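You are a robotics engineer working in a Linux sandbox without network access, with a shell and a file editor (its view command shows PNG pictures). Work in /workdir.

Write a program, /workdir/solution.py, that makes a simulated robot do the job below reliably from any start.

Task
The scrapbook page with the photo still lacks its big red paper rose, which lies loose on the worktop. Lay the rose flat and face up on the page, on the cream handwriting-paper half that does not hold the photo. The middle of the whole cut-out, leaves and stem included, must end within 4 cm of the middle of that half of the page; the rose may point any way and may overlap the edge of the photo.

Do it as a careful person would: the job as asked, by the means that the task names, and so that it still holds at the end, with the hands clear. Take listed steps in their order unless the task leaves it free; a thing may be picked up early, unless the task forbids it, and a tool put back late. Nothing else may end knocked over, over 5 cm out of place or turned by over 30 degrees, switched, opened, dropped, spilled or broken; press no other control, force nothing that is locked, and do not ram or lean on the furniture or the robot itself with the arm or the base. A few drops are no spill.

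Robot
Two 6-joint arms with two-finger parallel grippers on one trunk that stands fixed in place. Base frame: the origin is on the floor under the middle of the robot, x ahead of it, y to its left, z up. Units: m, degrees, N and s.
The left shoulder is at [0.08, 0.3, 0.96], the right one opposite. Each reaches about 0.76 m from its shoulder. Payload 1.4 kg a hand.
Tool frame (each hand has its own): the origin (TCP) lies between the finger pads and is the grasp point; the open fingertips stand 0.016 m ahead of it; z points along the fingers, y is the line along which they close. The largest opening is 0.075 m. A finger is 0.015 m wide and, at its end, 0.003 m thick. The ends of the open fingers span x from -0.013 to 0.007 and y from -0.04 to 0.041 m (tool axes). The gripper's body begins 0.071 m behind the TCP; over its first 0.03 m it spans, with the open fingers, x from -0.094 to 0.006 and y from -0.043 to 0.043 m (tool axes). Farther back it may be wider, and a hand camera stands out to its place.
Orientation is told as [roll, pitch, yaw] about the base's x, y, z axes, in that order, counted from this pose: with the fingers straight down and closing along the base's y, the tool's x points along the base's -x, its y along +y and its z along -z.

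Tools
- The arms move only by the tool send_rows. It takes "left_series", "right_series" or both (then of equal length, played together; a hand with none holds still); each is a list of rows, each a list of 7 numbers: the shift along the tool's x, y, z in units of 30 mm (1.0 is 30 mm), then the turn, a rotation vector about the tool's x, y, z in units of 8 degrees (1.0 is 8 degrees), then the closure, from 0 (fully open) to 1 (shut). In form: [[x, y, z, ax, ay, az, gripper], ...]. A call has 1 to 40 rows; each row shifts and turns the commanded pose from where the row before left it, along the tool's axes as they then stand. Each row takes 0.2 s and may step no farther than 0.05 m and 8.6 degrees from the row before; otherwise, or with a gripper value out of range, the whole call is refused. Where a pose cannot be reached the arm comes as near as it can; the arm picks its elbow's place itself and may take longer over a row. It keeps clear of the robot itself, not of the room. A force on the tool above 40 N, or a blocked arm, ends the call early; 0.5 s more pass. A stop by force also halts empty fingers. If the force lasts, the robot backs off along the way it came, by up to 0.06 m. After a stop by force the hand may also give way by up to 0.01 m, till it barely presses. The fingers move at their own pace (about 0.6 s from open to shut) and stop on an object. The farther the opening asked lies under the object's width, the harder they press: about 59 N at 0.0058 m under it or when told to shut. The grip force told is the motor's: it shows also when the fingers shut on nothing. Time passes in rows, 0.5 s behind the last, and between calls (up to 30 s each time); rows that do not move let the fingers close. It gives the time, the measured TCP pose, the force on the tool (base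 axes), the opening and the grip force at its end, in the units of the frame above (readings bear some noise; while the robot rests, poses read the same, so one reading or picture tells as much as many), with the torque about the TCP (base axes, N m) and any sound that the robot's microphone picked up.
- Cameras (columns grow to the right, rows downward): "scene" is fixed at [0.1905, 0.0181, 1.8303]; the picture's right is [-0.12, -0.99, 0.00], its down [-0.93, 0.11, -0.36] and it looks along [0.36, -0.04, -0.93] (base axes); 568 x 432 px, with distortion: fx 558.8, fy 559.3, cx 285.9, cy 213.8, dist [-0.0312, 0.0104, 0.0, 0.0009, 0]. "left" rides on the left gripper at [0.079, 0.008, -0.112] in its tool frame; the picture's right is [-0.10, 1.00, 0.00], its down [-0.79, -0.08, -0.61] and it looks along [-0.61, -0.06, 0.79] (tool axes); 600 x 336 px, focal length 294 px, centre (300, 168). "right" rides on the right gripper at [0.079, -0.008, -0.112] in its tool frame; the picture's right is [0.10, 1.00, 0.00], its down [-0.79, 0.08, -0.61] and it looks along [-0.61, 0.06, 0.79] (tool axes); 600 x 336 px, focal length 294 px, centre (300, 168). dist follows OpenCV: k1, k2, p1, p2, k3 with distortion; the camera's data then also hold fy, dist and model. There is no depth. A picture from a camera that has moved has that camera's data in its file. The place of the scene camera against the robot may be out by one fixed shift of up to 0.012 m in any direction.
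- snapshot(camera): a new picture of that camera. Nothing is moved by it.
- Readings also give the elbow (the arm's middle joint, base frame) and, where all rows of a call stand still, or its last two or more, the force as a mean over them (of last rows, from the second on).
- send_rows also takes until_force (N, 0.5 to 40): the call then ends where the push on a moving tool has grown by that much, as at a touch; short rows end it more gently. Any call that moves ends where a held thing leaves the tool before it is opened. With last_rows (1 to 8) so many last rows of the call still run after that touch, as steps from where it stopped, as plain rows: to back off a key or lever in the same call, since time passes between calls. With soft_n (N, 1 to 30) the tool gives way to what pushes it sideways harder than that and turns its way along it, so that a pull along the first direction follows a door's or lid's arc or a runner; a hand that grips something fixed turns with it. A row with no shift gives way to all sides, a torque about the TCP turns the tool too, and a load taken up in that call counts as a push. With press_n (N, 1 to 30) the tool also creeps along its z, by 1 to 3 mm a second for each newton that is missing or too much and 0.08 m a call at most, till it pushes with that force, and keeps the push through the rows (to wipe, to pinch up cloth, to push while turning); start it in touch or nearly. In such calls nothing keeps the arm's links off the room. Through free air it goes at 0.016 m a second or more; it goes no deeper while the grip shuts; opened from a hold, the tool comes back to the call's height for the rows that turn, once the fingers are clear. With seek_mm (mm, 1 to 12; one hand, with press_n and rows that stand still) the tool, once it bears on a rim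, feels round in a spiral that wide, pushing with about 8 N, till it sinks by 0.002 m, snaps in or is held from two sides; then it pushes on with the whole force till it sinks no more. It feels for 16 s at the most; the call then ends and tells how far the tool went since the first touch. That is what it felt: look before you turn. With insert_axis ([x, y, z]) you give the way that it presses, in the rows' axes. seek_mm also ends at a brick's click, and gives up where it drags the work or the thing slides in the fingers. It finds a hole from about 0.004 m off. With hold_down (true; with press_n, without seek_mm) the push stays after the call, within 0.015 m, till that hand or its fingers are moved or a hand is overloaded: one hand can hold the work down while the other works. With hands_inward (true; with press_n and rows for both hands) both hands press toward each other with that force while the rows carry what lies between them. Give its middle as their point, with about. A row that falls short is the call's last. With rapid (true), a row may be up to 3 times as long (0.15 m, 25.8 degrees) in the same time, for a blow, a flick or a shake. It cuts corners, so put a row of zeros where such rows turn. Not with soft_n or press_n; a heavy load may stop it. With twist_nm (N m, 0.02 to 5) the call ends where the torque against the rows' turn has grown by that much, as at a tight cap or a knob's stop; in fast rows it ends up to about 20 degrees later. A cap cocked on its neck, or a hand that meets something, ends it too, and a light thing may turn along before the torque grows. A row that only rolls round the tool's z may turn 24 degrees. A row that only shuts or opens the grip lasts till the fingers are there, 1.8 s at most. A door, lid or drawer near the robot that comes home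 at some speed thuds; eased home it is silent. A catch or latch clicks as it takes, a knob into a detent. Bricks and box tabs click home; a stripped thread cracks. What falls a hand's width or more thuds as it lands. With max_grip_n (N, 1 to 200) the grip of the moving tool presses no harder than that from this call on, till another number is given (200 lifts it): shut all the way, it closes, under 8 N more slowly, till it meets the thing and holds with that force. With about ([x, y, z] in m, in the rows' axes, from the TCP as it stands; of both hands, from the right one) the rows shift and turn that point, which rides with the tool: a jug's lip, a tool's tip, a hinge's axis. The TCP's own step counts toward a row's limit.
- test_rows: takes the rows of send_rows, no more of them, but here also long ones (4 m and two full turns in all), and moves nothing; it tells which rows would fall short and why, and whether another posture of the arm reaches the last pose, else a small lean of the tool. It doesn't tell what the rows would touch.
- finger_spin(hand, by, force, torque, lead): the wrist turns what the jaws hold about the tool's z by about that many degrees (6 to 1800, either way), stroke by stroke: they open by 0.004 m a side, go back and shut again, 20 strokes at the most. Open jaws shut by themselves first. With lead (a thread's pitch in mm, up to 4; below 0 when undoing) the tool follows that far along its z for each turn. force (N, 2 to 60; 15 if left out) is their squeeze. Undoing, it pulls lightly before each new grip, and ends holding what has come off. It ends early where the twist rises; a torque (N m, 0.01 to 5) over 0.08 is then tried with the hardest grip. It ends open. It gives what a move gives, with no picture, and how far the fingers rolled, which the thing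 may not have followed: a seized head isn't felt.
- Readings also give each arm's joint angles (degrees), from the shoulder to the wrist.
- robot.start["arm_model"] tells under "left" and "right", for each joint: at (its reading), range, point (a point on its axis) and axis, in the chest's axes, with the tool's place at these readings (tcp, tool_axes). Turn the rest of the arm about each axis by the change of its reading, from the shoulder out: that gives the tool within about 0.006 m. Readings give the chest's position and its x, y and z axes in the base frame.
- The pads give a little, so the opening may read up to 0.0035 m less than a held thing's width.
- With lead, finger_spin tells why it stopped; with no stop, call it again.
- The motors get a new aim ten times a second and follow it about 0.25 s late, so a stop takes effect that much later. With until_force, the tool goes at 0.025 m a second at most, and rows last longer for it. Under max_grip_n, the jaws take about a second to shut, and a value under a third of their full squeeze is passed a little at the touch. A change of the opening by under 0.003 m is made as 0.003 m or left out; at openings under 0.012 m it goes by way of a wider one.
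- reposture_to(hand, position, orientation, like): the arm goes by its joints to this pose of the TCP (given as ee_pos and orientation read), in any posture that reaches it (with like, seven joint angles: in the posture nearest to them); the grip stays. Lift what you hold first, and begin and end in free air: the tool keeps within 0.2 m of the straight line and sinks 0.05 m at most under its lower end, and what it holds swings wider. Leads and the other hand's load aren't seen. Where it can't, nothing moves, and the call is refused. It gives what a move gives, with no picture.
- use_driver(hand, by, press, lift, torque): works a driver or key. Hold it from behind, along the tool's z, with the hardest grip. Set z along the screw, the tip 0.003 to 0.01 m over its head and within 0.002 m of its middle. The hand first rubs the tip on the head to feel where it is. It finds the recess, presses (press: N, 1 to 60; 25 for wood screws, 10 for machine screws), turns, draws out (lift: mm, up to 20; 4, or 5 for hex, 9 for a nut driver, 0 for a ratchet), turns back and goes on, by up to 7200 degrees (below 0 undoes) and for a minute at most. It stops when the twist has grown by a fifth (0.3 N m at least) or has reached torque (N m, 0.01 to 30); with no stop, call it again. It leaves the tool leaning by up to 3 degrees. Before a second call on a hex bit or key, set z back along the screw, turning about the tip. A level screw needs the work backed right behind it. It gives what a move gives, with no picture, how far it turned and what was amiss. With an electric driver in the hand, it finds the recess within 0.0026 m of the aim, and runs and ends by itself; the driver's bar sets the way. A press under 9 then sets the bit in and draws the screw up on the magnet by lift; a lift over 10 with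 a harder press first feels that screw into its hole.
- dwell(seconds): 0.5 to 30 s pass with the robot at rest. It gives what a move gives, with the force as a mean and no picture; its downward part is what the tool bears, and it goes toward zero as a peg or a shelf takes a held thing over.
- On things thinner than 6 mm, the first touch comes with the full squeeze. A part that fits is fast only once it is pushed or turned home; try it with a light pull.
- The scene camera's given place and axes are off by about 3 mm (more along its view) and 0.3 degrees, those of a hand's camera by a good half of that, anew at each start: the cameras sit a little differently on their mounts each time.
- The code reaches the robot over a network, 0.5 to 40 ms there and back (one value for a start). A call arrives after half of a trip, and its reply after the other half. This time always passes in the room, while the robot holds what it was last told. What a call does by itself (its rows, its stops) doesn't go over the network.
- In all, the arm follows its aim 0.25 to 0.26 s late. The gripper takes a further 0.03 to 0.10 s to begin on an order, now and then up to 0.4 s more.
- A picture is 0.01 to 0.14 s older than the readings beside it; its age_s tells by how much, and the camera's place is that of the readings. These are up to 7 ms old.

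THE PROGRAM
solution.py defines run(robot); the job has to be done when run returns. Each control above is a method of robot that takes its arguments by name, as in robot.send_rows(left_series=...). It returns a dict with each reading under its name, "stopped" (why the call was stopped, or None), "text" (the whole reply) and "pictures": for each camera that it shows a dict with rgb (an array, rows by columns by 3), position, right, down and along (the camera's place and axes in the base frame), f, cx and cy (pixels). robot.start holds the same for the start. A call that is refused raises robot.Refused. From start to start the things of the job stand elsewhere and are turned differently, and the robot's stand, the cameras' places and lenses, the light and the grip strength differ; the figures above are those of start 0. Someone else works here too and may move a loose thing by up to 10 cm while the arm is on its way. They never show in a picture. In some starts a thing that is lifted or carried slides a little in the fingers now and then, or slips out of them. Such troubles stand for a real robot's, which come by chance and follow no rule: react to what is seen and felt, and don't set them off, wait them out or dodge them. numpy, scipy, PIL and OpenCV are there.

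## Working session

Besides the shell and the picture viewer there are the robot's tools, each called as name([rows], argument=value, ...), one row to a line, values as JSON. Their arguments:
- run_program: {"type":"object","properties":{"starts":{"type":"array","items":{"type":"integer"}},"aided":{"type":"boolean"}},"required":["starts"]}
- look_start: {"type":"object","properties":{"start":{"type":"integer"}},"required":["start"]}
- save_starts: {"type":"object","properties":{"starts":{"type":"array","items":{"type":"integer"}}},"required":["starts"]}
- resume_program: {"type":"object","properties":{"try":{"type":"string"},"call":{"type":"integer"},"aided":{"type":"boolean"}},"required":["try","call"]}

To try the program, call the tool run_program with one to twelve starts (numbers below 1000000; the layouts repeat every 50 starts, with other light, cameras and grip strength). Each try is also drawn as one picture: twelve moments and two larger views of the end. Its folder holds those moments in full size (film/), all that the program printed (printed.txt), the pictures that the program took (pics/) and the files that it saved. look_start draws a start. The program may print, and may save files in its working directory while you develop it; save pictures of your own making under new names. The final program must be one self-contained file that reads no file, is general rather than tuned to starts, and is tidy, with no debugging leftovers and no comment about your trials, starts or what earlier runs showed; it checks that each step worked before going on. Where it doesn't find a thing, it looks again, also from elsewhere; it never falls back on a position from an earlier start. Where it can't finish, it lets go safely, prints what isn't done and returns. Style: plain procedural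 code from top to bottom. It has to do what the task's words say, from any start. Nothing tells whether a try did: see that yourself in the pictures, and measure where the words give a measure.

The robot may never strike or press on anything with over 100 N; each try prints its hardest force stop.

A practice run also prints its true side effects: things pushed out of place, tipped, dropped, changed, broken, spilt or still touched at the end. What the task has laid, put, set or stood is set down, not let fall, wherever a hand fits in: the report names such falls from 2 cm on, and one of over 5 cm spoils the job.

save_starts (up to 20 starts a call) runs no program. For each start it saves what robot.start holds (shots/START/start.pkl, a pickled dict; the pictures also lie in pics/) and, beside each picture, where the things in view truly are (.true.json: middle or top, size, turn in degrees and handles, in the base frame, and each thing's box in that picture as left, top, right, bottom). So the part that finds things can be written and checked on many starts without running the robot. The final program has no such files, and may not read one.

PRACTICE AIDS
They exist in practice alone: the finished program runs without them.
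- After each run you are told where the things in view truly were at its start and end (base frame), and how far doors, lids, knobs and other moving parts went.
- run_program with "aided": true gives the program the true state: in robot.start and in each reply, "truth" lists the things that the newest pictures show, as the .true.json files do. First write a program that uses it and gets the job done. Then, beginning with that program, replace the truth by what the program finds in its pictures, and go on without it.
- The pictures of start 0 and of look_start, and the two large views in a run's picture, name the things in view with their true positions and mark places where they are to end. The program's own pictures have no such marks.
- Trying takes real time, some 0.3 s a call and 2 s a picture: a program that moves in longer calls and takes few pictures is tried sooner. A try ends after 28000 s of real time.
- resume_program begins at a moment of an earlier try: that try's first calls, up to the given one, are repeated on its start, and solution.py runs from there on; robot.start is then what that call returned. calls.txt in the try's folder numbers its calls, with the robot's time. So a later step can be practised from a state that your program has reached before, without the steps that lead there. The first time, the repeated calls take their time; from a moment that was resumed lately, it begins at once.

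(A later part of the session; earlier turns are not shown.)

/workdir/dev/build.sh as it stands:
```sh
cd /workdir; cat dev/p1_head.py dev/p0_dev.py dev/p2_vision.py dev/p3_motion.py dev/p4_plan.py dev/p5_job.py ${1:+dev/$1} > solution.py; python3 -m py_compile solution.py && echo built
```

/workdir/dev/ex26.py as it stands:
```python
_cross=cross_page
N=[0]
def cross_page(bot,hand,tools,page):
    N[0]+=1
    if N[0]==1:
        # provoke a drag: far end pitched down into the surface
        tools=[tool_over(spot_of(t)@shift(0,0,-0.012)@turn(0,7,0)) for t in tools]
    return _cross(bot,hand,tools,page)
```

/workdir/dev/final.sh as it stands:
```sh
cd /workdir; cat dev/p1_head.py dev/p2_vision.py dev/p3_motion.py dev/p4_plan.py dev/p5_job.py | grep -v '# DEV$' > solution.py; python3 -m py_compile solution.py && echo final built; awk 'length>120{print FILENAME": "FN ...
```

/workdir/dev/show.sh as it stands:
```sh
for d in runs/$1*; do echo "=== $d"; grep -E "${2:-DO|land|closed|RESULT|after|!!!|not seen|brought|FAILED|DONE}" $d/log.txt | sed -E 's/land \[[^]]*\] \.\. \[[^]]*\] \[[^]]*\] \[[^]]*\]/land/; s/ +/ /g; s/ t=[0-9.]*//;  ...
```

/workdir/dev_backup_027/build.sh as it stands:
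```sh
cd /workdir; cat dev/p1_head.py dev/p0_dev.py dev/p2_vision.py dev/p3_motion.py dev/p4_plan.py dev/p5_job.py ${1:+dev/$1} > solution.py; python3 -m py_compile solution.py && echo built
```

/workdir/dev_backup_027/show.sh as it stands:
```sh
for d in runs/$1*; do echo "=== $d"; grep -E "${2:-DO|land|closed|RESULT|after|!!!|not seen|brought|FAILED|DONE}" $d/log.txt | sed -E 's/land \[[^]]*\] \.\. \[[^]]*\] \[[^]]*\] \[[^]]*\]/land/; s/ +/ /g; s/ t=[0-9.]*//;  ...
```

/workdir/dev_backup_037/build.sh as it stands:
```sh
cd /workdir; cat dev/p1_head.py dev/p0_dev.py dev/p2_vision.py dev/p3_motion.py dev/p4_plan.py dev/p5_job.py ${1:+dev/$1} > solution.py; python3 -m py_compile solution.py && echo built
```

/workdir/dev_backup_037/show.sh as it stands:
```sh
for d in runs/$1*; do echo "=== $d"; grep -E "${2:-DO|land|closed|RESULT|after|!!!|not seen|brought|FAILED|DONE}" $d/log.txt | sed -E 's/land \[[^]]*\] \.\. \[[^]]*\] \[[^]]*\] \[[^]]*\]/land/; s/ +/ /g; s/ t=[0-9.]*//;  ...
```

```bash
cd /workdir; sh dev/final.sh; sh dev/show.sh 058 'DO|watch|!!!|FAILED|DONE|over goal' 120
```

```text
final built
=== runs/058_start0
DO right stem 0 heading 17.4 to [561.8 175.8] -45.0 True
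 watch 0.0 0.0 0.6 T[0.615, -0.195, 0.918] -81.0 tilt 1
 watch 0.0 -0.0 0.6 T[0.614, -0.17, 0.908] -80.0 tilt 4
 watch 0.0 -0.0 0.6 T[0.609, -0.146, 0.908] -78.0 tilt 4
 watch 0.1 -0.0 0.6 T[0.604, -0.12, 0.907] -77.0 tilt 4
 watch 0.2 -0.0 0.6 T[0.6, -0.097, 0.907] -75.0 tilt 4
 watch 0.3 -0.0 0.6 T[0.596, -0.075, 0.908] -73.0 tilt 4
 watch 0.5 -0.2 0.5 T[0.592, -0.052, 0.908] -72.0 tilt 3
 watch 0.6 -0.3 0.5 T[0.589, -0.03, 0.908] -70.0 tilt 3
 watch 0.9 -0.4 0.5 T[0.588, -0.009, 0.907] -69.0 tilt 3
 watch 0.8 -0.4 0.5 T[0.584, 0.012, 0.908] -67.0 tilt 3
 watch 0.4 -0.2 0.5 T[0.582, 0.03, 0.908] -65.0 tilt 3
 watch 0.4 -0.1 0.5 T[0.58, 0.05, 0.908] -64.0 tilt 3
 watch 0.8 -0.3 0.5 T[0.575, 0.065, 0.908] -62.0 tilt 3
 watch 0.2 -0.1 0.5 T[0.574, 0.083, 0.907] -60.0 tilt 3
 watch 0.3 -0.1 0.4 T[0.571, 0.098, 0.907] -59.0 tilt 3
 watch 0.3 0.0 0.4 T[0.569, 0.113, 0.908] -57.0 tilt 3
 watch 0.3 0.0 0.4 T[0.57, 0.124, 0.909] -56.0 tilt 4
 watch 0.3 -0.0 0.4 T[0.568, 0.137, 0.908] -54.0 tilt 4
 watch 0.3 0.0 0.4 T[0.565, 0.147, 0.907] -52.0 tilt 3
 watch 0.4 0.0 0.5 T[0.563, 0.157, 0.908] -51.0 tilt 4
 watch 0.3 0.0 0.4 T[0.561, 0.165, 0.908] -49.0 tilt 4
 watch 0.3 0.0 0.4 T[0.56, 0.17, 0.908] -47.0 tilt 4
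 over goal [14.3 2.4] -1.7 [(0.44, 1.0), (0.44, 1.0), (0.18, 1.0), (0.14, 1.0)] T[0.56, 0.17, 0.908] -47.0 tilt 4
DONE 7.9 moves 1
=== runs/058_start43
DO right stem 0 heading -41.0 to [523.2 120.2] -45.0 True
 watch 0.2 0.0 0.6 T[0.499, -0.253, 0.927] -122.0 tilt 2
 watch 0.1 -0.0 0.6 T[0.502, -0.234, 0.908] -120.0 tilt 4
 watch 0.2 -0.1 0.6 T[0.502, -0.215, 0.907] -117.0 tilt 3
 watch 0.2 -0.1 0.6 T[0.504, -0.197, 0.908] -115.0 tilt 3
 watch 0.2 -0.1 0.6 T[0.504, -0.179, 0.907] -112.0 tilt 3
 watch 0.2 -0.1 0.6 T[0.507, -0.16, 0.907] -109.0 tilt 3
 watch 0.6 -0.1 0.6 T[0.509, -0.143, 0.908] -106.0 tilt 3
 watch 0.6 -0.1 0.6 T[0.51, -0.126, 0.907] -103.0 tilt 3
 watch 0.7 -0.2 0.6 T[0.512, -0.108, 0.907] -100.0 tilt 3
 watch 0.7 -0.1 0.5 T[0.514, -0.094, 0.907] -98.0 tilt 3
 watch 1.0 -0.1 0.5 T[0.516, -0.075, 0.909] -95.0 tilt 2
 watch 0.5 -0.1 0.5 T[0.516, -0.059, 0.908] -92.0 tilt 3
 watch 0.6 -0.1 0.5 T[0.517, -0.045, 0.908] -89.0 tilt 3
 watch 0.4 -0.1 0.4 T[0.518, -0.031, 0.908] -86.0 tilt 3
 watch 0.4 -0.1 0.4 T[0.52, -0.016, 0.908] -84.0 tilt 3
 watch 0.2 -0.2 0.4 T[0.521, -0.003, 0.907] -81.0 tilt 3
 watch 0.3 -0.1 0.4 T[0.522, 0.012, 0.908] -78.0 tilt 3
 watch 0.4 -0.1 0.4 T[0.523, 0.024, 0.908] -75.0 tilt 2
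 watch 0.3 -0.1 0.4 T[0.525, 0.036, 0.907] -72.0 tilt 3
 watch 0.4 -0.1 0.4 T[0.525, 0.049, 0.908] -69.0 tilt 2
 watch 0.4 -0.0 0.4 T[0.525, 0.061, 0.908] -66.0 tilt 3
 watch 0.3 -0.1 0.4 T[0.525, 0.074, 0.909] -63.0 tilt 2
 watch 0.3 -0.1 0.4 T[0.525, 0.084, 0.908] -60.0 tilt 2
 watch 0.2 -0.1 0.4 T[0.525, 0.093, 0.909] -57.0 tilt 2
 watch 0.3 -0.1 0.4 T[0.525, 0.101, 0.908] -55.0 tilt 2
 watch 0.3 -0.0 0.5 T[0.526, 0.108, 0.909] -52.0 tilt 2
 watch 0.3 -0.1 0.4 T[0.526, 0.114, 0.909] -49.0 tilt 2
 watch 0.3 -0.0 0.4 T[0.526, 0.118, 0.91] -46.0 tilt 2
 watch 0.3 -0.0 0.5 T[0.527, 0.12, 0.91] -44.0 tilt 2
DONE 7.2 moves 1
=== runs/058_start49
DO right left leaves 0 heading 54.6 to [599. -296.6] -65.0 False
DO right stem 0 heading 36.3 to [562.2 169. ] -45.0 True
 watch 0.0 -0.0 0.7 T[0.584, -0.196, 0.911] -61.0 tilt 3
 watch 0.0 0.0 0.7 T[0.584, -0.172, 0.908] -61.0 tilt 5
 watch 0.0 -0.0 0.7 T[0.58, -0.146, 0.906] -60.0 tilt 3
 watch 3.2 0.0 0.6 T[0.578, -0.122, 0.907] -59.0 tilt 3
 watch 3.2 0.0 0.6 T[0.577, -0.097, 0.906] -59.0 tilt 3
 watch 3.3 -0.1 0.6 T[0.577, -0.072, 0.907] -57.0 tilt 2
 watch 3.3 -0.1 0.5 T[0.574, -0.048, 0.907] -56.0 tilt 2
 watch 3.2 -0.1 0.5 T[0.573, -0.026, 0.907] -55.0 tilt 2
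 watch 3.2 -0.0 0.5 T[0.572, -0.004, 0.907] -55.0 tilt 2
 watch 3.1 0.0 0.5 T[0.57, 0.017, 0.906] -54.0 tilt 2
 watch 3.0 0.1 0.5 T[0.569, 0.037, 0.907] -53.0 tilt 2
 watch 3.1 0.1 0.5 T[0.569, 0.054, 0.906] -52.0 tilt 2
 watch 3.1 0.1 0.5 T[0.569, 0.072, 0.907] -51.0 tilt 2
 watch 3.2 0.1 0.5 T[0.567, 0.088, 0.905] -50.0 tilt 2
 watch 3.2 0.1 0.5 T[0.567, 0.105, 0.907] -49.0 tilt 2
 watch 3.1 0.0 0.5 T[0.567, 0.116, 0.907] -48.0 tilt 2
 watch 3.2 0.1 0.5 T[0.564, 0.128, 0.906] -48.0 tilt 2
 watch 3.2 0.1 0.5 T[0.565, 0.141, 0.907] -47.0 tilt 2
 watch 3.1 0.0 0.5 T[0.566, 0.148, 0.907] -46.0 tilt 2
 watch 3.2 0.0 0.5 T[0.564, 0.155, 0.907] -45.0 tilt 2
 watch 3.2 0.0 0.5 T[0.564, 0.156, 0.907] -45.0 tilt 2
 over goal [6.3 20.3] 0.7 [(0.45, 1.0), (0.44, 1.0), (0.43, 1.0), (0.2, 1.0)] T[0.564, 0.156, 0.907] -45.0 tilt 2
DONE 4.5 moves 2
```

```bash
cd /workdir; sed -e 's/shift(0,0,-0.012)@turn(0,7,0)/shift(0,0,-0.027)@turn(0,1.5,0)/' dev/ex26.py > dev/ex27.py; sh dev/build.sh ex27.py
```

```text
built
```

run_program(starts=[0,43,49], aided=true)

```text
start 0: the program ran to its end; ended at 100 s after 106 calls; force stops 0; side effects: none; picture: runs/059_start0/film.png
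truly, at the start (base frame, m): paper rose middle [0.621, -0.231, 0.903], turned -83.0 degrees; scrapbook page middle [0.57, 0.1, 0.9], turned -90.0 degrees; park photo middle [0.522, 0.058, 0.901], turned -90.0 degrees; foam square middle [0.683, 0.369, 0.901], turned -90.0 degrees; foam square middle [0.683, 0.381, 0.901], turned -90.0 degrees; foam square middle [0.683, 0.393, 0.901], turned -90.0 degrees; foam square middle [0.695, 0.331, 0.901], turned -90.0 degrees; foam square middle [0.683, 0.406, 0.901], turned -90.0 degrees; foam square middle [0.695, 0.344, 0.901], turned -90.0 degrees; top middle drawer unit drawer middle [0.627, 0.1, 0.779], slid to 0.0 (shut 0.0, open 0.475); foam square middle [0.695, 0.356, 0.901], turned -90.0 degrees; top right drawer unit drawer middle [0.627, -0.5, 0.779], slid to 0.0 (shut 0.0, open 0.475); foam square middle [0.695, 0.369, 0.901], turned -90.0 degrees; foam square middle [0.695, 0.381, 0.901], turned -90.0 degrees; foam square middle [0.695, 0.393, 0.901], turned -90.0 degrees; foam square middle [0.708, 0.307, 0.901], turned -90.0 degrees
truly, at the end (base frame, m): paper rose middle [0.57, 0.194, 0.903], turned -46.0 degrees; scrapbook page middle [0.572, 0.119, 0.9], turned -92.0 degrees; foam square middle [0.683, 0.406, 0.901], turned -90.0 degrees; foam square middle [0.683, 0.393, 0.901], turned -90.0 degrees; top right drawer unit drawer middle [0.627, -0.5, 0.779], slid to 0.0 (shut 0.0, open 0.475); foam square middle [0.683, 0.381, 0.901], turned -90.0 degrees; foam square middle [0.695, 0.406, 0.901], turned -90.0 degrees; foam square middle [0.683, 0.369, 0.901], turned -90.0 degrees; foam square middle [0.695, 0.393, 0.901], turned -90.0 degrees; foam square middle [0.695, 0.381, 0.901], turned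 -90.0 degrees; foam square middle [0.708, 0.406, 0.901], turned -90.0 degrees; foam square middle [0.695, 0.369, 0.901], turned -90.0 degrees; foam square middle [0.708, 0.393, 0.901], turned -90.0 degrees; foam square middle [0.695, 0.356, 0.901], turned -90.0 degrees; foam square middle [0.708, 0.381, 0.901], turned -90.0 degrees; foam square middle [0.695, 0.344, 0.901], turned -90.0 degrees
truly, parts that move: top middle drawer unit drawer slides from 0 (shut) to 475 (open) mm: 0 at the start, 0 to 0 on the way, 0 at the end; top right drawer unit drawer slides from 0 (shut) to 475 (open) mm: 0 at the start, 0 to 0 on the way, 0 at the end; second middle drawer unit drawer slides from 0 (shut) to 475 (open) mm: 0 at the start, 0 to 0 on the way, 0 at the end
The page has begun to move; setting the rose down.
The right hand didn't get the rose there (stem); looking again.
Done: the rose lies 5 mm from the middle of the page's free half.

start 43: the program ran to its end; ended at 105 s after 116 calls; force stops 0; side effects: none; picture: runs/059_start43/film.png
truly, at the start (base frame, m): paper rose middle [0.513, -0.298, 0.903], turned -142.0 degrees; scrapbook page middle [0.52, 0.05, 0.9], turned -90.0 degrees; park photo middle [0.472, 0.008, 0.901], turned -90.0 degrees; top right drawer unit drawer middle [0.577, -0.55, 0.779], slid to 0.0 (shut 0.0, open 0.475); foam square middle [0.633, 0.319, 0.901], turned -90.0 degrees; foam square middle [0.633, 0.331, 0.901], turned -90.0 degrees; foam square middle [0.633, 0.343, 0.901], turned -90.0 degrees; foam square middle [0.645, 0.281, 0.901], turned -90.0 degrees; foam square middle [0.645, 0.294, 0.901], turned -90.0 degrees; foam square middle [0.633, 0.356, 0.901], turned -90.0 degrees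; foam square middle [0.645, 0.306, 0.901], turned -90.0 degrees; foam square middle [0.645, 0.319, 0.901], turned -90.0 degrees; foam square middle [0.645, 0.331, 0.901], turned -90.0 degrees; top middle drawer unit drawer middle [0.577, 0.05, 0.779], slid to 0.0 (shut 0.0, open 0.475); foam square middle [0.658, 0.257, 0.901], turned -90.0 degrees; foam square middle [0.645, 0.343, 0.901], turned -90.0 degrees
truly, at the end (base frame, m): paper rose middle [0.527, 0.144, 0.904], turned -141.0 degrees; scrapbook page middle [0.524, 0.065, 0.9], turned -93.0 degrees; foam square middle [0.633, 0.356, 0.901], turned -90.0 degrees; foam square middle [0.633, 0.343, 0.901], turned -90.0 degrees; foam square middle [0.645, 0.356, 0.901], turned -90.0 degrees; foam square middle [0.633, 0.331, 0.901], turned -90.0 degrees; foam square middle [0.645, 0.343, 0.901], turned -90.0 degrees; foam square middle [0.633, 0.319, 0.901], turned -90.0 degrees; foam square middle [0.658, 0.356, 0.901], turned -90.0 degrees; foam square middle [0.645, 0.331, 0.901], turned -90.0 degrees; foam square middle [0.658, 0.343, 0.901], turned -90.0 degrees; foam square middle [0.645, 0.319, 0.901], turned -90.0 degrees; foam square middle [0.67, 0.356, 0.901], turned -90.0 degrees; foam square middle [0.658, 0.331, 0.901], turned -90.0 degrees; foam square middle [0.645, 0.306, 0.901], turned -90.0 degrees; foam square middle [0.67, 0.343, 0.901], turned -90.0 degrees
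truly, parts that move: top right drawer unit drawer slides from 0 (shut) to 475 (open) mm: 0 at the start, 0 to 0 on the way, 0 at the end; top middle drawer unit drawer slides from 0 (shut) to 475 (open) mm: 0 at the start, 0 to 0 on the way, 0 at the end; top left drawer unit drawer slides from 0 (shut) to 475 (open) mm: 0 at the start, 0 to 0 on the way, 0 at the end; second middle drawer unit drawer slides from 0 (shut) to 475 (open) mm: 0 at the start, 0 to 0 on the way, 0 at the end
The page has begun to move; setting the rose down.
The right hand didn't get the rose there (stem); looking again.
Done: the rose lies 6 mm from the middle of the page's free half.

start 49: the program ran to its end; ended at 137 s after 135 calls; force stops 0; side effects: none; picture: runs/059_start49/film.png
truly, at the start (base frame, m): paper rose middle [0.53, -0.209, 0.903], turned 17.0 degrees; scrapbook page middle [0.57, 0.1, 0.9], turned -90.0 degrees; park photo middle [0.522, 0.058, 0.901], turned -90.0 degrees; foam square middle [0.683, 0.369, 0.901], turned -90.0 degrees; foam square middle [0.683, 0.381, 0.901], turned -90.0 degrees; foam square middle [0.683, 0.393, 0.901], turned -90.0 degrees; foam square middle [0.695, 0.331, 0.901], turned -90.0 degrees; foam square middle [0.683, 0.406, 0.901], turned -90.0 degrees; foam square middle [0.695, 0.344, 0.901], turned -90.0 degrees; top right drawer unit drawer middle [0.627, -0.5, 0.779], slid to 0.0 (shut 0.0, open 0.475); foam square middle [0.695, 0.356, 0.901], turned -90.0 degrees; top middle drawer unit drawer middle [0.627, 0.1, 0.779], slid to 0.0 (shut 0.0, open 0.475); foam square middle [0.695, 0.369, 0.901], turned -90.0 degrees; foam square middle [0.695, 0.381, 0.901], turned -90.0 degrees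; foam square middle [0.695, 0.393, 0.901], turned -90.0 degrees; foam square middle [0.708, 0.307, 0.901], turned -90.0 degrees
truly, at the end (base frame, m): paper rose middle [0.572, 0.187, 0.903], turned -43.0 degrees; scrapbook page middle [0.573, 0.114, 0.9], turned -92.0 degrees; top right drawer unit drawer middle [0.627, -0.5, 0.779], slid to 0.0 (shut 0.0, open 0.475); foam square middle [0.683, 0.406, 0.901], turned -90.0 degrees; foam square middle [0.683, 0.393, 0.901], turned -90.0 degrees; foam square middle [0.683, 0.381, 0.901], turned -90.0 degrees; foam square middle [0.695, 0.406, 0.901], turned -90.0 degrees; foam square middle [0.683, 0.369, 0.901], turned -90.0 degrees; foam square middle [0.695, 0.393, 0.901], turned -90.0 degrees; foam square middle [0.695, 0.381, 0.901], turned -90.0 degrees; foam square middle [0.708, 0.406, 0.901], turned -90.0 degrees; foam square middle [0.695, 0.369, 0.901], turned -90.0 degrees; foam square middle [0.708, 0.393, 0.901], turned -90.0 degrees; foam square middle [0.695, 0.356, 0.901], turned -90.0 degrees; foam square middle [0.708, 0.381, 0.901], turned -90.0 degrees; foam square middle [0.695, 0.344, 0.901], turned -90.0 degrees
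truly, parts that move: top right drawer unit drawer slides from 0 (shut) to 475 (open) mm: 0 at the start, 0 to 0 on the way, 0 at the end; top middle drawer unit drawer slides from 0 (shut) to 475 (open) mm: 0 at the start, 0 to 0 on the way, 0 at the end; second middle drawer unit drawer slides from 0 (shut) to 475 (open) mm: 0 at the start, 0 to 0 on the way, 0 at the end
The page has begun to move; setting the rose down.
The right hand didn't get the rose there (stem); looking again.
Done: the rose lies 3 mm from the middle of the page's free half.
```

```bash
cd /workdir; sh dev/final.sh; sh dev/show.sh 059 'DO|watch ([2-9]|[0-9][0-9])|!!!|FAILED|DONE|over goal' 120
```

```text
final built
=== runs/059_start0
DO right stem 0 heading 17.4 to [561.8 175.8] -45.0 True
 watch 3.1 -0.3 0.6 T[0.602, -0.096, 0.905] -75.0 tilt 1
 watch 18.9 -2.1 0.6 T[0.6, -0.076, 0.906] -73.0 tilt 1
!!! page moved
 FAILED 6.4 T[0.6, -0.076, 0.906] -73.0 tilt 1
DO right stem 0 heading 27.5 to [566.2 195.4] -45.0 True
 over goal [10.5 2. ] -1.4 [(0.52, 1.0), (0.53, 1.0), (0.18, 1.0), (0.16, 1.0)] T[0.563, 0.189, 0.928] -47.0 tilt 1
DONE 5.4 moves 2
=== runs/059_start43
DO right stem 0 heading -41.0 to [523.2 120.2] -45.0 True
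 watch 5.3 -0.7 0.6 T[0.522, -0.194, 0.904] -115.0 tilt 1
 watch 5.3 -0.7 0.6 T[0.524, -0.181, 0.904] -113.0 tilt 1
 watch 15.4 -2.6 0.6 T[0.525, -0.161, 0.903] -111.0 tilt 1
!!! page moved
 FAILED 6.4 T[0.525, -0.161, 0.903] -111.0 tilt 1
DO left stem 0 heading -10.0 to [527.9 143.9] -145.0 True
 watch 2.2 0.2 0.6 T[0.525, -0.159, 0.913] -111.0 tilt 0
 over goal [-6.2 -7.7] 5.2 [(0.62, 1.0)] T[0.529, 0.148, 0.932] -140.0 tilt 3
DONE 5.6 moves 2
=== runs/059_start49
DO right left leaves 0 heading 54.6 to [599. -296.6] -65.0 False
DO right stem 0 heading 35.8 to [562.2 169. ] -45.0 True
 watch 13.7 -1.9 0.6 T[0.582, -0.049, 0.905] -56.0 tilt 1
!!! page moved
 FAILED 6.4 T[0.582, -0.049, 0.905] -56.0 tilt 1
DO right stem 0 heading 44.1 to [567.3 183.1] -45.0 True
 over goal [10.1 21.9] 0.5 [(0.5, 1.0), (0.5, 1.0), (0.5, 1.0), (0.19, 1.0)] T[0.566, 0.167, 0.922] -44.0 tilt 2
DONE 3.5 moves 3
```

```bash
cd /workdir; sh dev/final.sh; cp solution.py keep/solution_v2.py; ls runs | sed 's/.*start//' | sort -n | uniq | tail -5
```

```text
final built
53
55
72
81
87
```

run_program(starts=[1049,1010,1115,1220,1326,1433,1539,1644,1708,1817,1928,2035])

```text
start 1049: the program ran to its end; ended at 115 s after 116 calls; force stops 0; side effects: none; picture: runs/060_start1049/film.png
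truly, at the start (base frame, m): paper rose middle [0.53, -0.209, 0.903], turned 17.0 degrees; scrapbook page middle [0.57, 0.1, 0.9], turned -90.0 degrees; park photo middle [0.522, 0.058, 0.901], turned -90.0 degrees; foam square middle [0.683, 0.369, 0.901], turned -90.0 degrees; foam square middle [0.683, 0.381, 0.901], turned -90.0 degrees; foam square middle [0.683, 0.393, 0.901], turned -90.0 degrees; foam square middle [0.695, 0.331, 0.901], turned -90.0 degrees; foam square middle [0.683, 0.406, 0.901], turned -90.0 degrees; foam square middle [0.695, 0.344, 0.901], turned -90.0 degrees; foam square middle [0.695, 0.356, 0.901], turned -90.0 degrees; top middle drawer unit drawer middle [0.627, 0.1, 0.779], slid to 0.0 (shut 0.0, open 0.475); top right drawer unit drawer middle [0.627, -0.5, 0.779], slid to 0.0 (shut 0.0, open 0.475); foam square middle [0.695, 0.369, 0.901], turned -90.0 degrees; foam square middle [0.695, 0.381, 0.901], turned -90.0 degrees; foam square middle [0.695, 0.393, 0.901], turned -90.0 degrees; foam square middle [0.708, 0.307, 0.901], turned -90.0 degrees
truly, at the end (base frame, m): paper rose middle [0.571, 0.174, 0.903], turned -43.0 degrees; scrapbook page middle [0.57, 0.1, 0.9], turned -90.0 degrees; top right drawer unit drawer middle [0.627, -0.5, 0.779], slid to 0.0 (shut 0.0, open 0.475); foam square middle [0.683, 0.406, 0.901], turned -90.0 degrees; foam square middle [0.683, 0.393, 0.901], turned -90.0 degrees; foam square middle [0.683, 0.381, 0.901], turned -90.0 degrees; foam square middle [0.695, 0.406, 0.901], turned -90.0 degrees; foam square middle [0.683, 0.369, 0.901], turned -90.0 degrees; foam square middle [0.695, 0.393, 0.901], turned -90.0 degrees; foam square middle [0.695, 0.381, 0.901], turned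 -90.0 degrees; foam square middle [0.708, 0.406, 0.901], turned -90.0 degrees; foam square middle [0.695, 0.369, 0.901], turned -90.0 degrees; foam square middle [0.708, 0.393, 0.901], turned -90.0 degrees; foam square middle [0.695, 0.356, 0.901], turned -90.0 degrees; foam square middle [0.708, 0.381, 0.901], turned -90.0 degrees; foam square middle [0.695, 0.344, 0.901], turned -90.0 degrees
truly, parts that move: top middle drawer unit drawer slides from 0 (shut) to 475 (open) mm: 0 at the start, 0 to 0 on the way, 0 at the end; top right drawer unit drawer slides from 0 (shut) to 475 (open) mm: 0 at the start, 0 to 0 on the way, 0 at the end; second right drawer unit drawer slides from 0 (shut) to 475 (open) mm: 0 at the start, 0 to 0 on the way, 0 at the end; second middle drawer unit drawer slides from 0 (shut) to 475 (open) mm: 0 at the start, 0 to 0 on the way, 0 at the end
Done: the rose lies 2 mm from the middle of the page's free half.

start 1010: the program ran to its end; ended at 121 s after 133 calls; force stops 0; side effects: none; picture: runs/060_start1010/film.png
truly, at the start (base frame, m): paper rose middle [0.577, -0.32, 0.903], turned 167.0 degrees; scrapbook page middle [0.62, 0.05, 0.9], turned -90.0 degrees; park photo middle [0.572, 0.008, 0.901], turned -90.0 degrees; top middle drawer unit drawer middle [0.677, 0.05, 0.779], slid to 0.0 (shut 0.0, open 0.475); top right drawer unit drawer middle [0.677, -0.55, 0.779], slid to 0.0 (shut 0.0, open 0.475)
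truly, at the end (base frame, m): paper rose middle [0.619, 0.113, 0.903], turned -52.0 degrees; scrapbook page middle [0.62, 0.05, 0.9], turned -90.0 degrees; top right drawer unit drawer middle [0.677, -0.55, 0.779], slid to 0.0 (shut 0.0, open 0.475); top left drawer unit drawer middle [0.677, 0.65, 0.779], slid to 0.0 (shut 0.0, open 0.475)
truly, parts that move: top middle drawer unit drawer slides from 0 (shut) to 475 (open) mm: 0 at the start, 0 to 0 on the way, 0 at the end; top right drawer unit drawer slides from 0 (shut) to 475 (open) mm: 0 at the start, 0 to 0 on the way, 0 at the end; top left drawer unit drawer slides from 0 (shut) to 475 (open) mm: 0 at the start, 0 to 0 on the way, 0 at the end; second right drawer unit drawer slides from 0 (shut) to 475 (open) mm: 0 at the start, 0 to 0 on the way, 0 at the end; second middle drawer unit drawer slides from 0 (shut) to 475 (open) mm: 0 at the start, 0 to 0 on the way, 0 at the end
Done: the rose lies 6 mm from the middle of the page's free half.

start 1115: the program ran to its end; ended at 67 s after 78 calls; force stops 0; side effects: none; picture: runs/060_start1115/film.png
truly, at the start (base frame, m): paper rose middle [0.639, -0.254, 0.903], turned -89.0 degrees; scrapbook page middle [0.62, 0.0, 0.9], turned -90.0 degrees; park photo middle [0.572, -0.042, 0.901], turned -90.0 degrees; foam square middle [0.733, 0.306, 0.901], turned -90.0 degrees; foam square middle [0.733, 0.293, 0.901], turned -90.0 degrees; foam square middle [0.733, 0.281, 0.901], turned -90.0 degrees; foam square middle [0.733, 0.269, 0.901], turned -90.0 degrees; foam square middle [0.745, 0.306, 0.901], turned -90.0 degrees; foam square middle [0.745, 0.293, 0.901], turned -90.0 degrees; foam square middle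 [0.745, 0.281, 0.901], turned -90.0 degrees; foam square middle [0.745, 0.269, 0.901], turned -90.0 degrees; foam square middle [0.745, 0.256, 0.901], turned -90.0 degrees; foam square middle [0.745, 0.244, 0.901], turned -90.0 degrees; foam square middle [0.745, 0.231, 0.901], turned -90.0 degrees; foam square middle [0.758, 0.306, 0.901], turned -90.0 degrees; foam square middle [0.758, 0.293, 0.901], turned -90.0 degrees
truly, at the end (base frame, m): paper rose middle [0.62, 0.073, 0.903], turned -57.0 degrees; scrapbook page middle [0.62, 0.0, 0.9], turned -90.0 degrees; top right drawer unit drawer middle [0.677, -0.6, 0.779], slid to 0.0 (shut 0.0, open 0.475); top left drawer unit drawer middle [0.677, 0.6, 0.779], slid to 0.0 (shut 0.0, open 0.475)
truly, parts that move: top left drawer unit drawer slides from 0 (shut) to 475 (open) mm: 0 at the start, 0 to 0 on the way, 0 at the end; top right drawer unit drawer slides from 0 (shut) to 475 (open) mm: 0 at the start, 0 to 0 on the way, 0 at the end; top middle drawer unit drawer slides from 0 (shut) to 475 (open) mm: 0 at the start, 0 to 0 on the way, 0 at the end; second middle drawer unit drawer slides from 0 (shut) to 475 (open) mm: 0 at the start, 0 to 0 on the way, 0 at the end
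Done: the rose lies 3 mm from the middle of the page's free half.

start 1220: the program ran to its end; ended at 75 s after 90 calls; force stops 0; side effects: none; picture: runs/060_start1220/film.png
truly, at the start (base frame, m): paper rose middle [0.6, -0.356, 0.903], turned -116.0 degrees; scrapbook page middle [0.57, 0.0, 0.9], turned -90.0 degrees; park photo middle [0.522, -0.042, 0.901], turned -90.0 degrees; foam square middle [0.683, 0.306, 0.901], turned -90.0 degrees; foam square middle [0.683, 0.293, 0.901], turned -90.0 degrees; foam square middle [0.683, 0.281, 0.901], turned -90.0 degrees; foam square middle [0.683, 0.269, 0.901], turned -90.0 degrees; foam square middle [0.695, 0.306, 0.901], turned -90.0 degrees; foam square middle [0.695, 0.293, 0.901], turned -90.0 degrees; foam square middle [0.695, 0.281, 0.901], turned -90.0 degrees; foam square middle [0.695, 0.269, 0.901], turned -90.0 degrees; foam square middle [0.695, 0.256, 0.901], turned -90.0 degrees; foam square middle [0.695, 0.244, 0.901], turned -90.0 degrees; foam square middle [0.695, 0.231, 0.901], turned -90.0 degrees; foam square middle [0.708, 0.306, 0.901], turned -90.0 degrees; foam square middle [0.708, 0.293, 0.901], turned -90.0 degrees
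truly, at the end (base frame, m): paper rose middle [0.572, 0.07, 0.903], turned -51.0 degrees; scrapbook page middle [0.57, 0.0, 0.9], turned -90.0 degrees; top right drawer unit drawer middle [0.627, -0.6, 0.779], slid to 0.0 (shut 0.0, open 0.475); top left drawer unit drawer middle [0.627, 0.6, 0.779], slid to 0.0 (shut 0.0, open 0.475); foam square middle [0.683, 0.306, 0.901], turned -90.0 degrees; foam square middle [0.683, 0.293, 0.901], turned -90.0 degrees; foam square middle [0.695, 0.306, 0.901], turned -90.0 degrees; foam square middle [0.683, 0.281, 0.901], turned -90.0 degrees; foam square middle [0.695, 0.293, 0.901], turned -90.0 degrees; foam square middle [0.683, 0.269, 0.901], turned -90.0 degrees; foam square middle [0.708, 0.306, 0.901], turned -90.0 degrees; foam square middle [0.695, 0.281, 0.901], turned -90.0 degrees; foam square middle [0.708, 0.293, 0.901], turned -90.0 degrees; foam square middle [0.695, 0.269, 0.901], turned -90.0 degrees; foam square middle [0.72, 0.306, 0.901], turned -90.0 degrees; foam square middle [0.708, 0.281, 0.901], turned -90.0 degrees
truly, parts that move: top left drawer unit drawer slides from 0 (shut) to 475 (open) mm: 0 at the start, 0 to 0 on the way, 0 at the end; top right drawer unit drawer slides from 0 (shut) to 475 (open) mm: 0 at the start, 0 to 0 on the way, 0 at the end; top middle drawer unit drawer slides from 0 (shut) to 475 (open) mm: 0 at the start, 0 to 0 on the way, 0 at the end; second middle drawer unit drawer slides from 0 (shut) to 475 (open) mm: 0 at the start, 0 to 0 on the way, 0 at the end
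Done: the rose lies 3 mm from the middle of the page's free half.

start 1326: the program ran to its end; ended at 115 s after 130 calls; force stops 0; side effects: none; picture: runs/060_start1326/film.png
truly, at the start (base frame, m): paper rose middle [0.558, -0.329, 0.903], turned 168.0 degrees; scrapbook page middle [0.62, 0.05, 0.9], turned -90.0 degrees; foam square middle [0.733, 0.319, 0.901], turned -90.0 degrees; foam square middle [0.733, 0.331, 0.901], turned -90.0 degrees; park photo middle [0.572, 0.008, 0.901], turned -90.0 degrees; foam square middle [0.733, 0.343, 0.901], turned -90.0 degrees; foam square middle [0.733, 0.356, 0.901], turned -90.0 degrees; foam square middle [0.745, 0.294, 0.901], turned -90.0 degrees; foam square middle [0.745, 0.306, 0.901], turned -90.0 degrees; foam square middle [0.745, 0.281, 0.901], turned -90.0 degrees; foam square middle [0.745, 0.319, 0.901], turned -90.0 degrees; foam square middle [0.745, 0.331, 0.901], turned -90.0 degrees; foam square middle [0.745, 0.343, 0.901], turned -90.0 degrees; foam square middle [0.745, 0.356, 0.901], turned -90.0 degrees; foam square middle [0.758, 0.294, 0.901], turned -90.0 degrees; foam square middle [0.758, 0.306, 0.901], turned -90.0 degrees
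truly, at the end (base frame, m): paper rose middle [0.619, 0.118, 0.903], turned -47.0 degrees; scrapbook page middle [0.62, 0.05, 0.9], turned -90.0 degrees; top right drawer unit drawer middle [0.677, -0.55, 0.779], slid to 0.0 (shut 0.0, open 0.475); top left drawer unit drawer middle [0.677, 0.65, 0.779], slid to 0.0 (shut 0.0, open 0.475); foam square middle [0.733, 0.356, 0.901], turned -90.0 degrees; foam square middle [0.733, 0.343, 0.901], turned -90.0 degrees; foam square middle [0.733, 0.331, 0.901], turned -90.0 degrees; foam square middle [0.745, 0.356, 0.901], turned -90.0 degrees
truly, parts that move: top right drawer unit drawer slides from 0 (shut) to 475 (open) mm: 0 at the start, 0 to 0 on the way, 0 at the end; top left drawer unit drawer slides from 0 (shut) to 475 (open) mm: 0 at the start, 0 to 0 on the way, 0 at the end; second right drawer unit drawer slides from 0 (shut) to 475 (open) mm: 0 at the start, 0 to 0 on the way, 0 at the end; top middle drawer unit drawer slides from 0 (shut) to 475 (open) mm: 0 at the start, 0 to 0 on the way, 0 at the end; second middle drawer unit drawer slides from 0 (shut) to 475 (open) mm: 0 at the start, 0 to 0 on the way, 0 at the end
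Done: the rose lies 3 mm from the middle of the page's free half.

start 1433: the program ran to its end; ended at 101 s after 105 calls; force stops 0; side effects: none; picture: runs/060_start1433/film.png
truly, at the start (base frame, m): paper rose middle [0.514, -0.351, 0.903], turned -9.0 degrees; scrapbook page middle [0.57, 0.05, 0.9], turned -90.0 degrees; top right drawer unit drawer middle [0.627, -0.55, 0.779], slid to 0.0 (shut 0.0, open 0.475); park photo middle [0.522, 0.008, 0.901], turned -90.0 degrees; top middle drawer unit drawer middle [0.627, 0.05, 0.779], slid to 0.0 (shut 0.0, open 0.475); second right drawer unit drawer middle [0.627, -0.55, 0.635], slid to 0.0 (shut 0.0, open 0.475)
truly, at the end (base frame, m): paper rose middle [0.562, 0.125, 0.903], turned -48.0 degrees; scrapbook page middle [0.564, 0.054, 0.9], turned -90.0 degrees; top right drawer unit drawer middle [0.627, -0.55, 0.779], slid to 0.0 (shut 0.0, open 0.475); top left drawer unit drawer middle [0.627, 0.65, 0.779], slid to 0.0 (shut 0.0, open 0.475)
truly, parts that move: top right drawer unit drawer slides from 0 (shut) to 475 (open) mm: 0 at the start, 0 to 0 on the way, 0 at the end; top middle drawer unit drawer slides from 0 (shut) to 475 (open) mm: 0 at the start, 0 to 0 on the way, 0 at the end; second right drawer unit drawer slides from 0 (shut) to 475 (open) mm: 0 at the start, 0 to 0 on the way, 0 at the end; top left drawer unit drawer slides from 0 (shut) to 475 (open) mm: 0 at the start, 0 to 0 on the way, 0 at the end; second middle drawer unit drawer slides from 0 (shut) to 475 (open) mm: 0 at the start, 0 to 0 on the way, 0 at the end
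A move ended early: stopped in row 1 (right hand): the held thing left the tool; the commanded pose is now the measured one
Done: the rose lies 2 mm from the middle of the page's free half.

start 1539: the program ran to its end; ended at 79 s after 95 calls; force stops 0; side effects: none; picture: runs/060_start1539/film.png
truly, at the start (base frame, m): paper rose middle [0.525, -0.302, 0.903], turned -141.0 degrees; scrapbook page middle [0.57, 0.05, 0.9], turned -90.0 degrees; park photo middle [0.522, 0.008, 0.901], turned -90.0 degrees; foam square middle [0.683, 0.319, 0.901], turned -90.0 degrees; foam square middle [0.683, 0.331, 0.901], turned -90.0 degrees; foam square middle [0.683, 0.343, 0.901], turned -90.0 degrees; foam square middle [0.683, 0.356, 0.901], turned -90.0 degrees; foam square middle [0.695, 0.306, 0.901], turned -90.0 degrees; foam square middle [0.695, 0.294, 0.901], turned -90.0 degrees; foam square middle [0.695, 0.319, 0.901], turned -90.0 degrees; foam square middle [0.695, 0.281, 0.901], turned -90.0 degrees; foam square middle [0.695, 0.331, 0.901], turned -90.0 degrees; foam square middle [0.695, 0.343, 0.901], turned -90.0 degrees; foam square middle [0.695, 0.356, 0.901], turned -90.0 degrees; foam square middle [0.708, 0.306, 0.901], turned -90.0 degrees; foam square middle [0.708, 0.294, 0.901], turned -90.0 degrees
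truly, at the end (base frame, m): paper rose middle [0.572, 0.122, 0.903], turned -52.0 degrees; scrapbook page middle [0.57, 0.05, 0.9], turned -90.0 degrees; top right drawer unit drawer middle [0.627, -0.55, 0.779], slid to 0.0 (shut 0.0, open 0.475); foam square middle [0.683, 0.356, 0.901], turned -90.0 degrees; top left drawer unit drawer middle [0.627, 0.65, 0.779], slid to 0.0 (shut 0.0, open 0.475); foam square middle [0.683, 0.343, 0.901], turned -90.0 degrees; foam square middle [0.695, 0.356, 0.901], turned -90.0 degrees; foam square middle [0.683, 0.331, 0.901], turned -90.0 degrees; foam square middle [0.695, 0.343, 0.901], turned -90.0 degrees; foam square middle [0.683, 0.319, 0.901], turned -90.0 degrees; foam square middle [0.708, 0.356, 0.901], turned -90.0 degrees; foam square middle [0.695, 0.331, 0.901], turned -90.0 degrees; foam square middle [0.708, 0.343, 0.901], turned -90.0 degrees; foam square middle [0.695, 0.319, 0.901], turned -90.0 degrees; foam square middle [0.708, 0.331, 0.901], turned -90.0 degrees; foam square middle [0.72, 0.356, 0.901], turned -90.0 degrees
truly, parts that move: top left drawer unit drawer slides from 0 (shut) to 475 (open) mm: 0 at the start, 0 to 0 on the way, 0 at the end; top right drawer unit drawer slides from 0 (shut) to 475 (open) mm: 0 at the start, 0 to 0 on the way, 0 at the end; top middle drawer unit drawer slides from 0 (shut) to 475 (open) mm: 0 at the start, 0 to 0 on the way, 0 at the end; second middle drawer unit drawer slides from 0 (shut) to 475 (open) mm: 0 at the start, 0 to 0 on the way, 0 at the end
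Done: the rose lies 3 mm from the middle of the page's free half.

start 1644: the program ran to its end; ended at 120 s after 132 calls; force stops 0; side effects: none; picture: runs/060_start1644/film.png
truly, at the start (base frame, m): paper rose middle [0.539, -0.307, 0.903], turned 166.0 degrees; scrapbook page middle [0.62, 0.0, 0.9], turned -90.0 degrees; foam square middle [0.733, 0.306, 0.901], turned -90.0 degrees; foam square middle [0.733, 0.293, 0.901], turned -90.0 degrees; foam square middle [0.733, 0.281, 0.901], turned -90.0 degrees; foam square middle [0.733, 0.269, 0.901], turned -90.0 degrees; foam square middle [0.745, 0.306, 0.901], turned -90.0 degrees; foam square middle [0.745, 0.293, 0.901], turned -90.0 degrees; foam square middle [0.745, 0.281, 0.901], turned -90.0 degrees; foam square middle [0.745, 0.269, 0.901], turned -90.0 degrees; foam square middle [0.745, 0.256, 0.901], turned -90.0 degrees; foam square middle [0.745, 0.244, 0.901], turned -90.0 degrees; foam square middle [0.745, 0.231, 0.901], turned -90.0 degrees; foam square middle [0.758, 0.306, 0.901], turned -90.0 degrees; foam square middle [0.758, 0.293, 0.901], turned -90.0 degrees; foam square middle [0.758, 0.281, 0.901], turned -90.0 degrees
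truly, at the end (base frame, m): paper rose middle [0.618, 0.067, 0.903], turned -54.0 degrees; scrapbook page middle [0.616, 0.002, 0.9], turned -90.0 degrees; top right drawer unit drawer middle [0.677, -0.6, 0.779], slid to 0.0 (shut 0.0, open 0.475); top left drawer unit drawer middle [0.677, 0.6, 0.779], slid to 0.0 (shut 0.0, open 0.475)
truly, parts that move: top left drawer unit drawer slides from 0 (shut) to 475 (open) mm: 0 at the start, 0 to 0 on the way, 0 at the end; top right drawer unit drawer slides from 0 (shut) to 475 (open) mm: 0 at the start, 0 to 0 on the way, 0 at the end; top middle drawer unit drawer slides from 0 (shut) to 475 (open) mm: 0 at the start, 0 to 0 on the way, 0 at the end; second middle drawer unit drawer slides from 0 (shut) to 475 (open) mm: 0 at the start, 0 to 0 on the way, 0 at the end
Done: the rose lies 6 mm from the middle of the page's free half.

start 1708: the program ran to its end; ended at 72 s after 85 calls; force stops 0; side effects: none; picture: runs/060_start1708/film.png
truly, at the start (base frame, m): paper rose middle [0.559, -0.33, 0.903], turned -84.0 degrees; scrapbook page middle [0.57, 0.05, 0.9], turned -90.0 degrees; park photo middle [0.522, 0.008, 0.901], turned -90.0 degrees; foam square liner middle [0.72, 0.3, 0.9], turned -90.0 degrees; top middle drawer unit drawer middle [0.627, 0.05, 0.779], slid to 0.0 (shut 0.0, open 0.475); top right drawer unit drawer middle [0.627, -0.55, 0.779], slid to 0.0 (shut 0.0, open 0.475)
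truly, at the end (base frame, m): paper rose middle [0.568, 0.12, 0.903], turned -52.0 degrees; scrapbook page middle [0.57, 0.052, 0.9], turned -90.0 degrees; top right drawer unit drawer middle [0.627, -0.55, 0.779], slid to 0.0 (shut 0.0, open 0.475); top left drawer unit drawer middle [0.627, 0.65, 0.779], slid to 0.0 (shut 0.0, open 0.475); foam square liner middle [0.72, 0.3, 0.9], turned -90.0 degrees
truly, parts that move: top middle drawer unit drawer slides from 0 (shut) to 475 (open) mm: 0 at the start, 0 to 0 on the way, 0 at the end; top right drawer unit drawer slides from 0 (shut) to 475 (open) mm: 0 at the start, 0 to 0 on the way, 0 at the end; top left drawer unit drawer slides from 0 (shut) to 475 (open) mm: 0 at the start, 0 to 0 on the way, 0 at the end; second middle drawer unit drawer slides from 0 (shut) to 475 (open) mm: 0 at the start, 0 to 0 on the way, 0 at the end
Done: the rose lies 2 mm from the middle of the page's free half.

start 1817: the program ran to its end; ended at 118 s after 130 calls; force stops 0; side effects: none; picture: runs/060_start1817/film.png
truly, at the start (base frame, m): paper rose middle [0.536, -0.411, 0.903], turned 171.0 degrees; scrapbook page middle [0.57, 0.0, 0.9], turned -90.0 degrees; foam square middle [0.683, 0.293, 0.901], turned -90.0 degrees; foam square middle [0.683, 0.306, 0.901], turned -90.0 degrees; foam square middle [0.683, 0.281, 0.901], turned -90.0 degrees; foam square middle [0.683, 0.269, 0.901], turned -90.0 degrees; foam square middle [0.695, 0.293, 0.901], turned -90.0 degrees; foam square middle [0.695, 0.306, 0.901], turned -90.0 degrees; foam square middle [0.695, 0.281, 0.901], turned -90.0 degrees; foam square middle [0.695, 0.269, 0.901], turned -90.0 degrees; foam square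 middle [0.695, 0.256, 0.901], turned -90.0 degrees; foam square middle [0.695, 0.244, 0.901], turned -90.0 degrees; top right drawer unit drawer middle [0.627, -0.6, 0.779], slid to 0.0 (shut 0.0, open 0.475); foam square middle [0.695, 0.231, 0.901], turned -90.0 degrees; foam square middle [0.708, 0.293, 0.901], turned -90.0 degrees; park photo middle [0.522, -0.042, 0.901], turned -90.0 degrees
truly, at the end (base frame, m): paper rose middle [0.569, 0.068, 0.903], turned -48.0 degrees; scrapbook page middle [0.57, -0.002, 0.9], turned -90.0 degrees; top right drawer unit drawer middle [0.627, -0.6, 0.779], slid to 0.0 (shut 0.0, open 0.475); top left drawer unit drawer middle [0.627, 0.6, 0.779], slid to 0.0 (shut 0.0, open 0.475); foam square middle [0.683, 0.306, 0.901], turned -90.0 degrees; foam square middle [0.683, 0.293, 0.901], turned -90.0 degrees; foam square middle [0.695, 0.306, 0.901], turned -90.0 degrees; foam square middle [0.683, 0.281, 0.901], turned -90.0 degrees; foam square middle [0.695, 0.293, 0.901], turned -90.0 degrees; foam square middle [0.708, 0.306, 0.901], turned -90.0 degrees; foam square middle [0.683, 0.269, 0.901], turned -90.0 degrees; foam square middle [0.695, 0.281, 0.901], turned -90.0 degrees; foam square middle [0.708, 0.293, 0.901], turned -90.0 degrees; foam square middle [0.695, 0.269, 0.901], turned -90.0 degrees; foam square middle [0.72, 0.306, 0.901], turned -90.0 degrees; foam square middle [0.708, 0.281, 0.901], turned -90.0 degrees
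truly, parts that move: top right drawer unit drawer slides from 0 (shut) to 475 (open) mm: 0 at the start, 0 to 0 on the way, 0 at the end; top left drawer unit drawer slides from 0 (shut) to 475 (open) mm: 0 at the start, 0 to 0 on the way, 0 at the end; second right drawer unit drawer slides from 0 (shut) to 475 (open) mm: 0 at the start, 0 to 0 on the way, 0 at the end; top middle drawer unit drawer slides from 0 (shut) to 475 (open) mm: 0 at the start, 0 to 0 on the way, 0 at the end; second middle drawer unit drawer slides from 0 (shut) to 475 (open) mm: 0 at the start, 0 to 0 on the way, 0 at the end
Done: the rose lies 1 mm from the middle of the page's free half.

start 1928: the program ran to its end; ended at 118 s after 122 calls; force stops 0; side effects: none; picture: runs/060_start1928/film.png
truly, at the start (base frame, m): paper rose middle [0.586, -0.258, 0.903], turned 131.0 degrees; scrapbook page middle [0.62, 0.1, 0.9], turned -90.0 degrees; park photo middle [0.572, 0.058, 0.901], turned -90.0 degrees; foam square middle [0.733, 0.369, 0.901], turned -90.0 degrees; foam square middle [0.733, 0.381, 0.901], turned -90.0 degrees; foam square middle [0.733, 0.393, 0.901], turned -90.0 degrees; foam square middle [0.745, 0.331, 0.901], turned -90.0 degrees; foam square middle [0.745, 0.344, 0.901], turned -90.0 degrees; foam square middle [0.733, 0.406, 0.901], turned -90.0 degrees; foam square middle [0.745, 0.356, 0.901], turned -90.0 degrees; foam square middle [0.745, 0.369, 0.901], turned -90.0 degrees; foam square middle [0.745, 0.381, 0.901], turned -90.0 degrees; foam square middle [0.745, 0.393, 0.901], turned -90.0 degrees; foam square middle [0.758, 0.307, 0.901], turned -90.0 degrees; foam square middle [0.758, 0.319, 0.901], turned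 -90.0 degrees; top middle drawer unit drawer middle [0.677, 0.1, 0.779], slid to 0.0 (shut 0.0, open 0.475)
truly, at the end (base frame, m): paper rose middle [0.611, 0.173, 0.904], turned -134.0 degrees; scrapbook page middle [0.62, 0.1, 0.9], turned -90.0 degrees; foam square middle [0.733, 0.406, 0.901], turned -90.0 degrees; foam square middle [0.733, 0.393, 0.901], turned -90.0 degrees; foam square middle [0.733, 0.381, 0.901], turned -90.0 degrees; top right drawer unit drawer middle [0.677, -0.5, 0.779], slid to 0.0 (shut 0.0, open 0.475); foam square middle [0.733, 0.369, 0.901], turned -90.0 degrees; foam square middle [0.745, 0.406, 0.901], turned -90.0 degrees; foam square middle [0.745, 0.393, 0.901], turned -90.0 degrees; foam square middle [0.745, 0.381, 0.901], turned -90.0 degrees; foam square middle [0.745, 0.369, 0.901], turned -90.0 degrees; foam square middle [0.758, 0.406, 0.901], turned -90.0 degrees; foam square middle [0.758, 0.393, 0.901], turned -90.0 degrees; foam square middle [0.745, 0.356, 0.901], turned -90.0 degrees; foam square middle [0.758, 0.381, 0.901], turned -90.0 degrees; foam square middle [0.745, 0.344, 0.901], turned -90.0 degrees
truly, parts that move: top middle drawer unit drawer slides from 0 (shut) to 475 (open) mm: 0 at the start, 0 to 0 on the way, 0 at the end; top right drawer unit drawer slides from 0 (shut) to 475 (open) mm: 0 at the start, 0 to 0 on the way, 0 at the end; second right drawer unit drawer slides from 0 (shut) to 475 (open) mm: 0 at the start, 0 to 0 on the way, 0 at the end; second middle drawer unit drawer slides from 0 (shut) to 475 (open) mm: 0 at the start, 0 to 0 on the way, 0 at the end
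A move ended early: out of reach
A move ended early: out of reach
Done: the rose lies 5 mm from the middle of the page's free half.

start 2035: the program ran to its end; ended at 154 s after 171 calls; force stops 0; side effects: none; picture: runs/060_start2035/film.png
truly, at the start (base frame, m): paper rose middle [0.522, -0.287, 0.903], turned 89.0 degrees; scrapbook page middle [0.57, 0.0, 0.9], turned -90.0 degrees; park photo middle [0.522, -0.042, 0.901], turned -90.0 degrees; foam square liner middle [0.72, 0.25, 0.9], turned -90.0 degrees; top middle drawer unit drawer middle [0.627, 0.0, 0.779], slid to 0.0 (shut 0.0, open 0.475)
truly, at the end (base frame, m): paper rose middle [0.569, 0.075, 0.903], turned -47.0 degrees; scrapbook page middle [0.568, 0.002, 0.9], turned -90.0 degrees; top left drawer unit drawer middle [0.627, 0.6, 0.779], slid to 0.0 (shut 0.0, open 0.475); top right drawer unit drawer middle [0.627, -0.6, 0.779], slid to 0.0 (shut 0.0, open 0.475)
truly, parts that move: top middle drawer unit drawer slides from 0 (shut) to 475 (open) mm: 0 at the start, 0 to 0 on the way, 0 at the end; top left drawer unit drawer slides from 0 (shut) to 475 (open) mm: 0 at the start, 0 to 0 on the way, 0 at the end; top right drawer unit drawer slides from 0 (shut) to 475 (open) mm: 0 at the start, 0 to 0 on the way, 0 at the end; second middle drawer unit drawer slides from 0 (shut) to 475 (open) mm: 0 at the start, 0 to 0 on the way, 0 at the end
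A move ended early: stopped in row 2 (right hand): the held thing left the tool; the commanded pose is now the measured one
The right hand didn't get the rose there (left leaves from the stem); looking again.
Done: the rose lies 3 mm from the middle of the page's free half.
```

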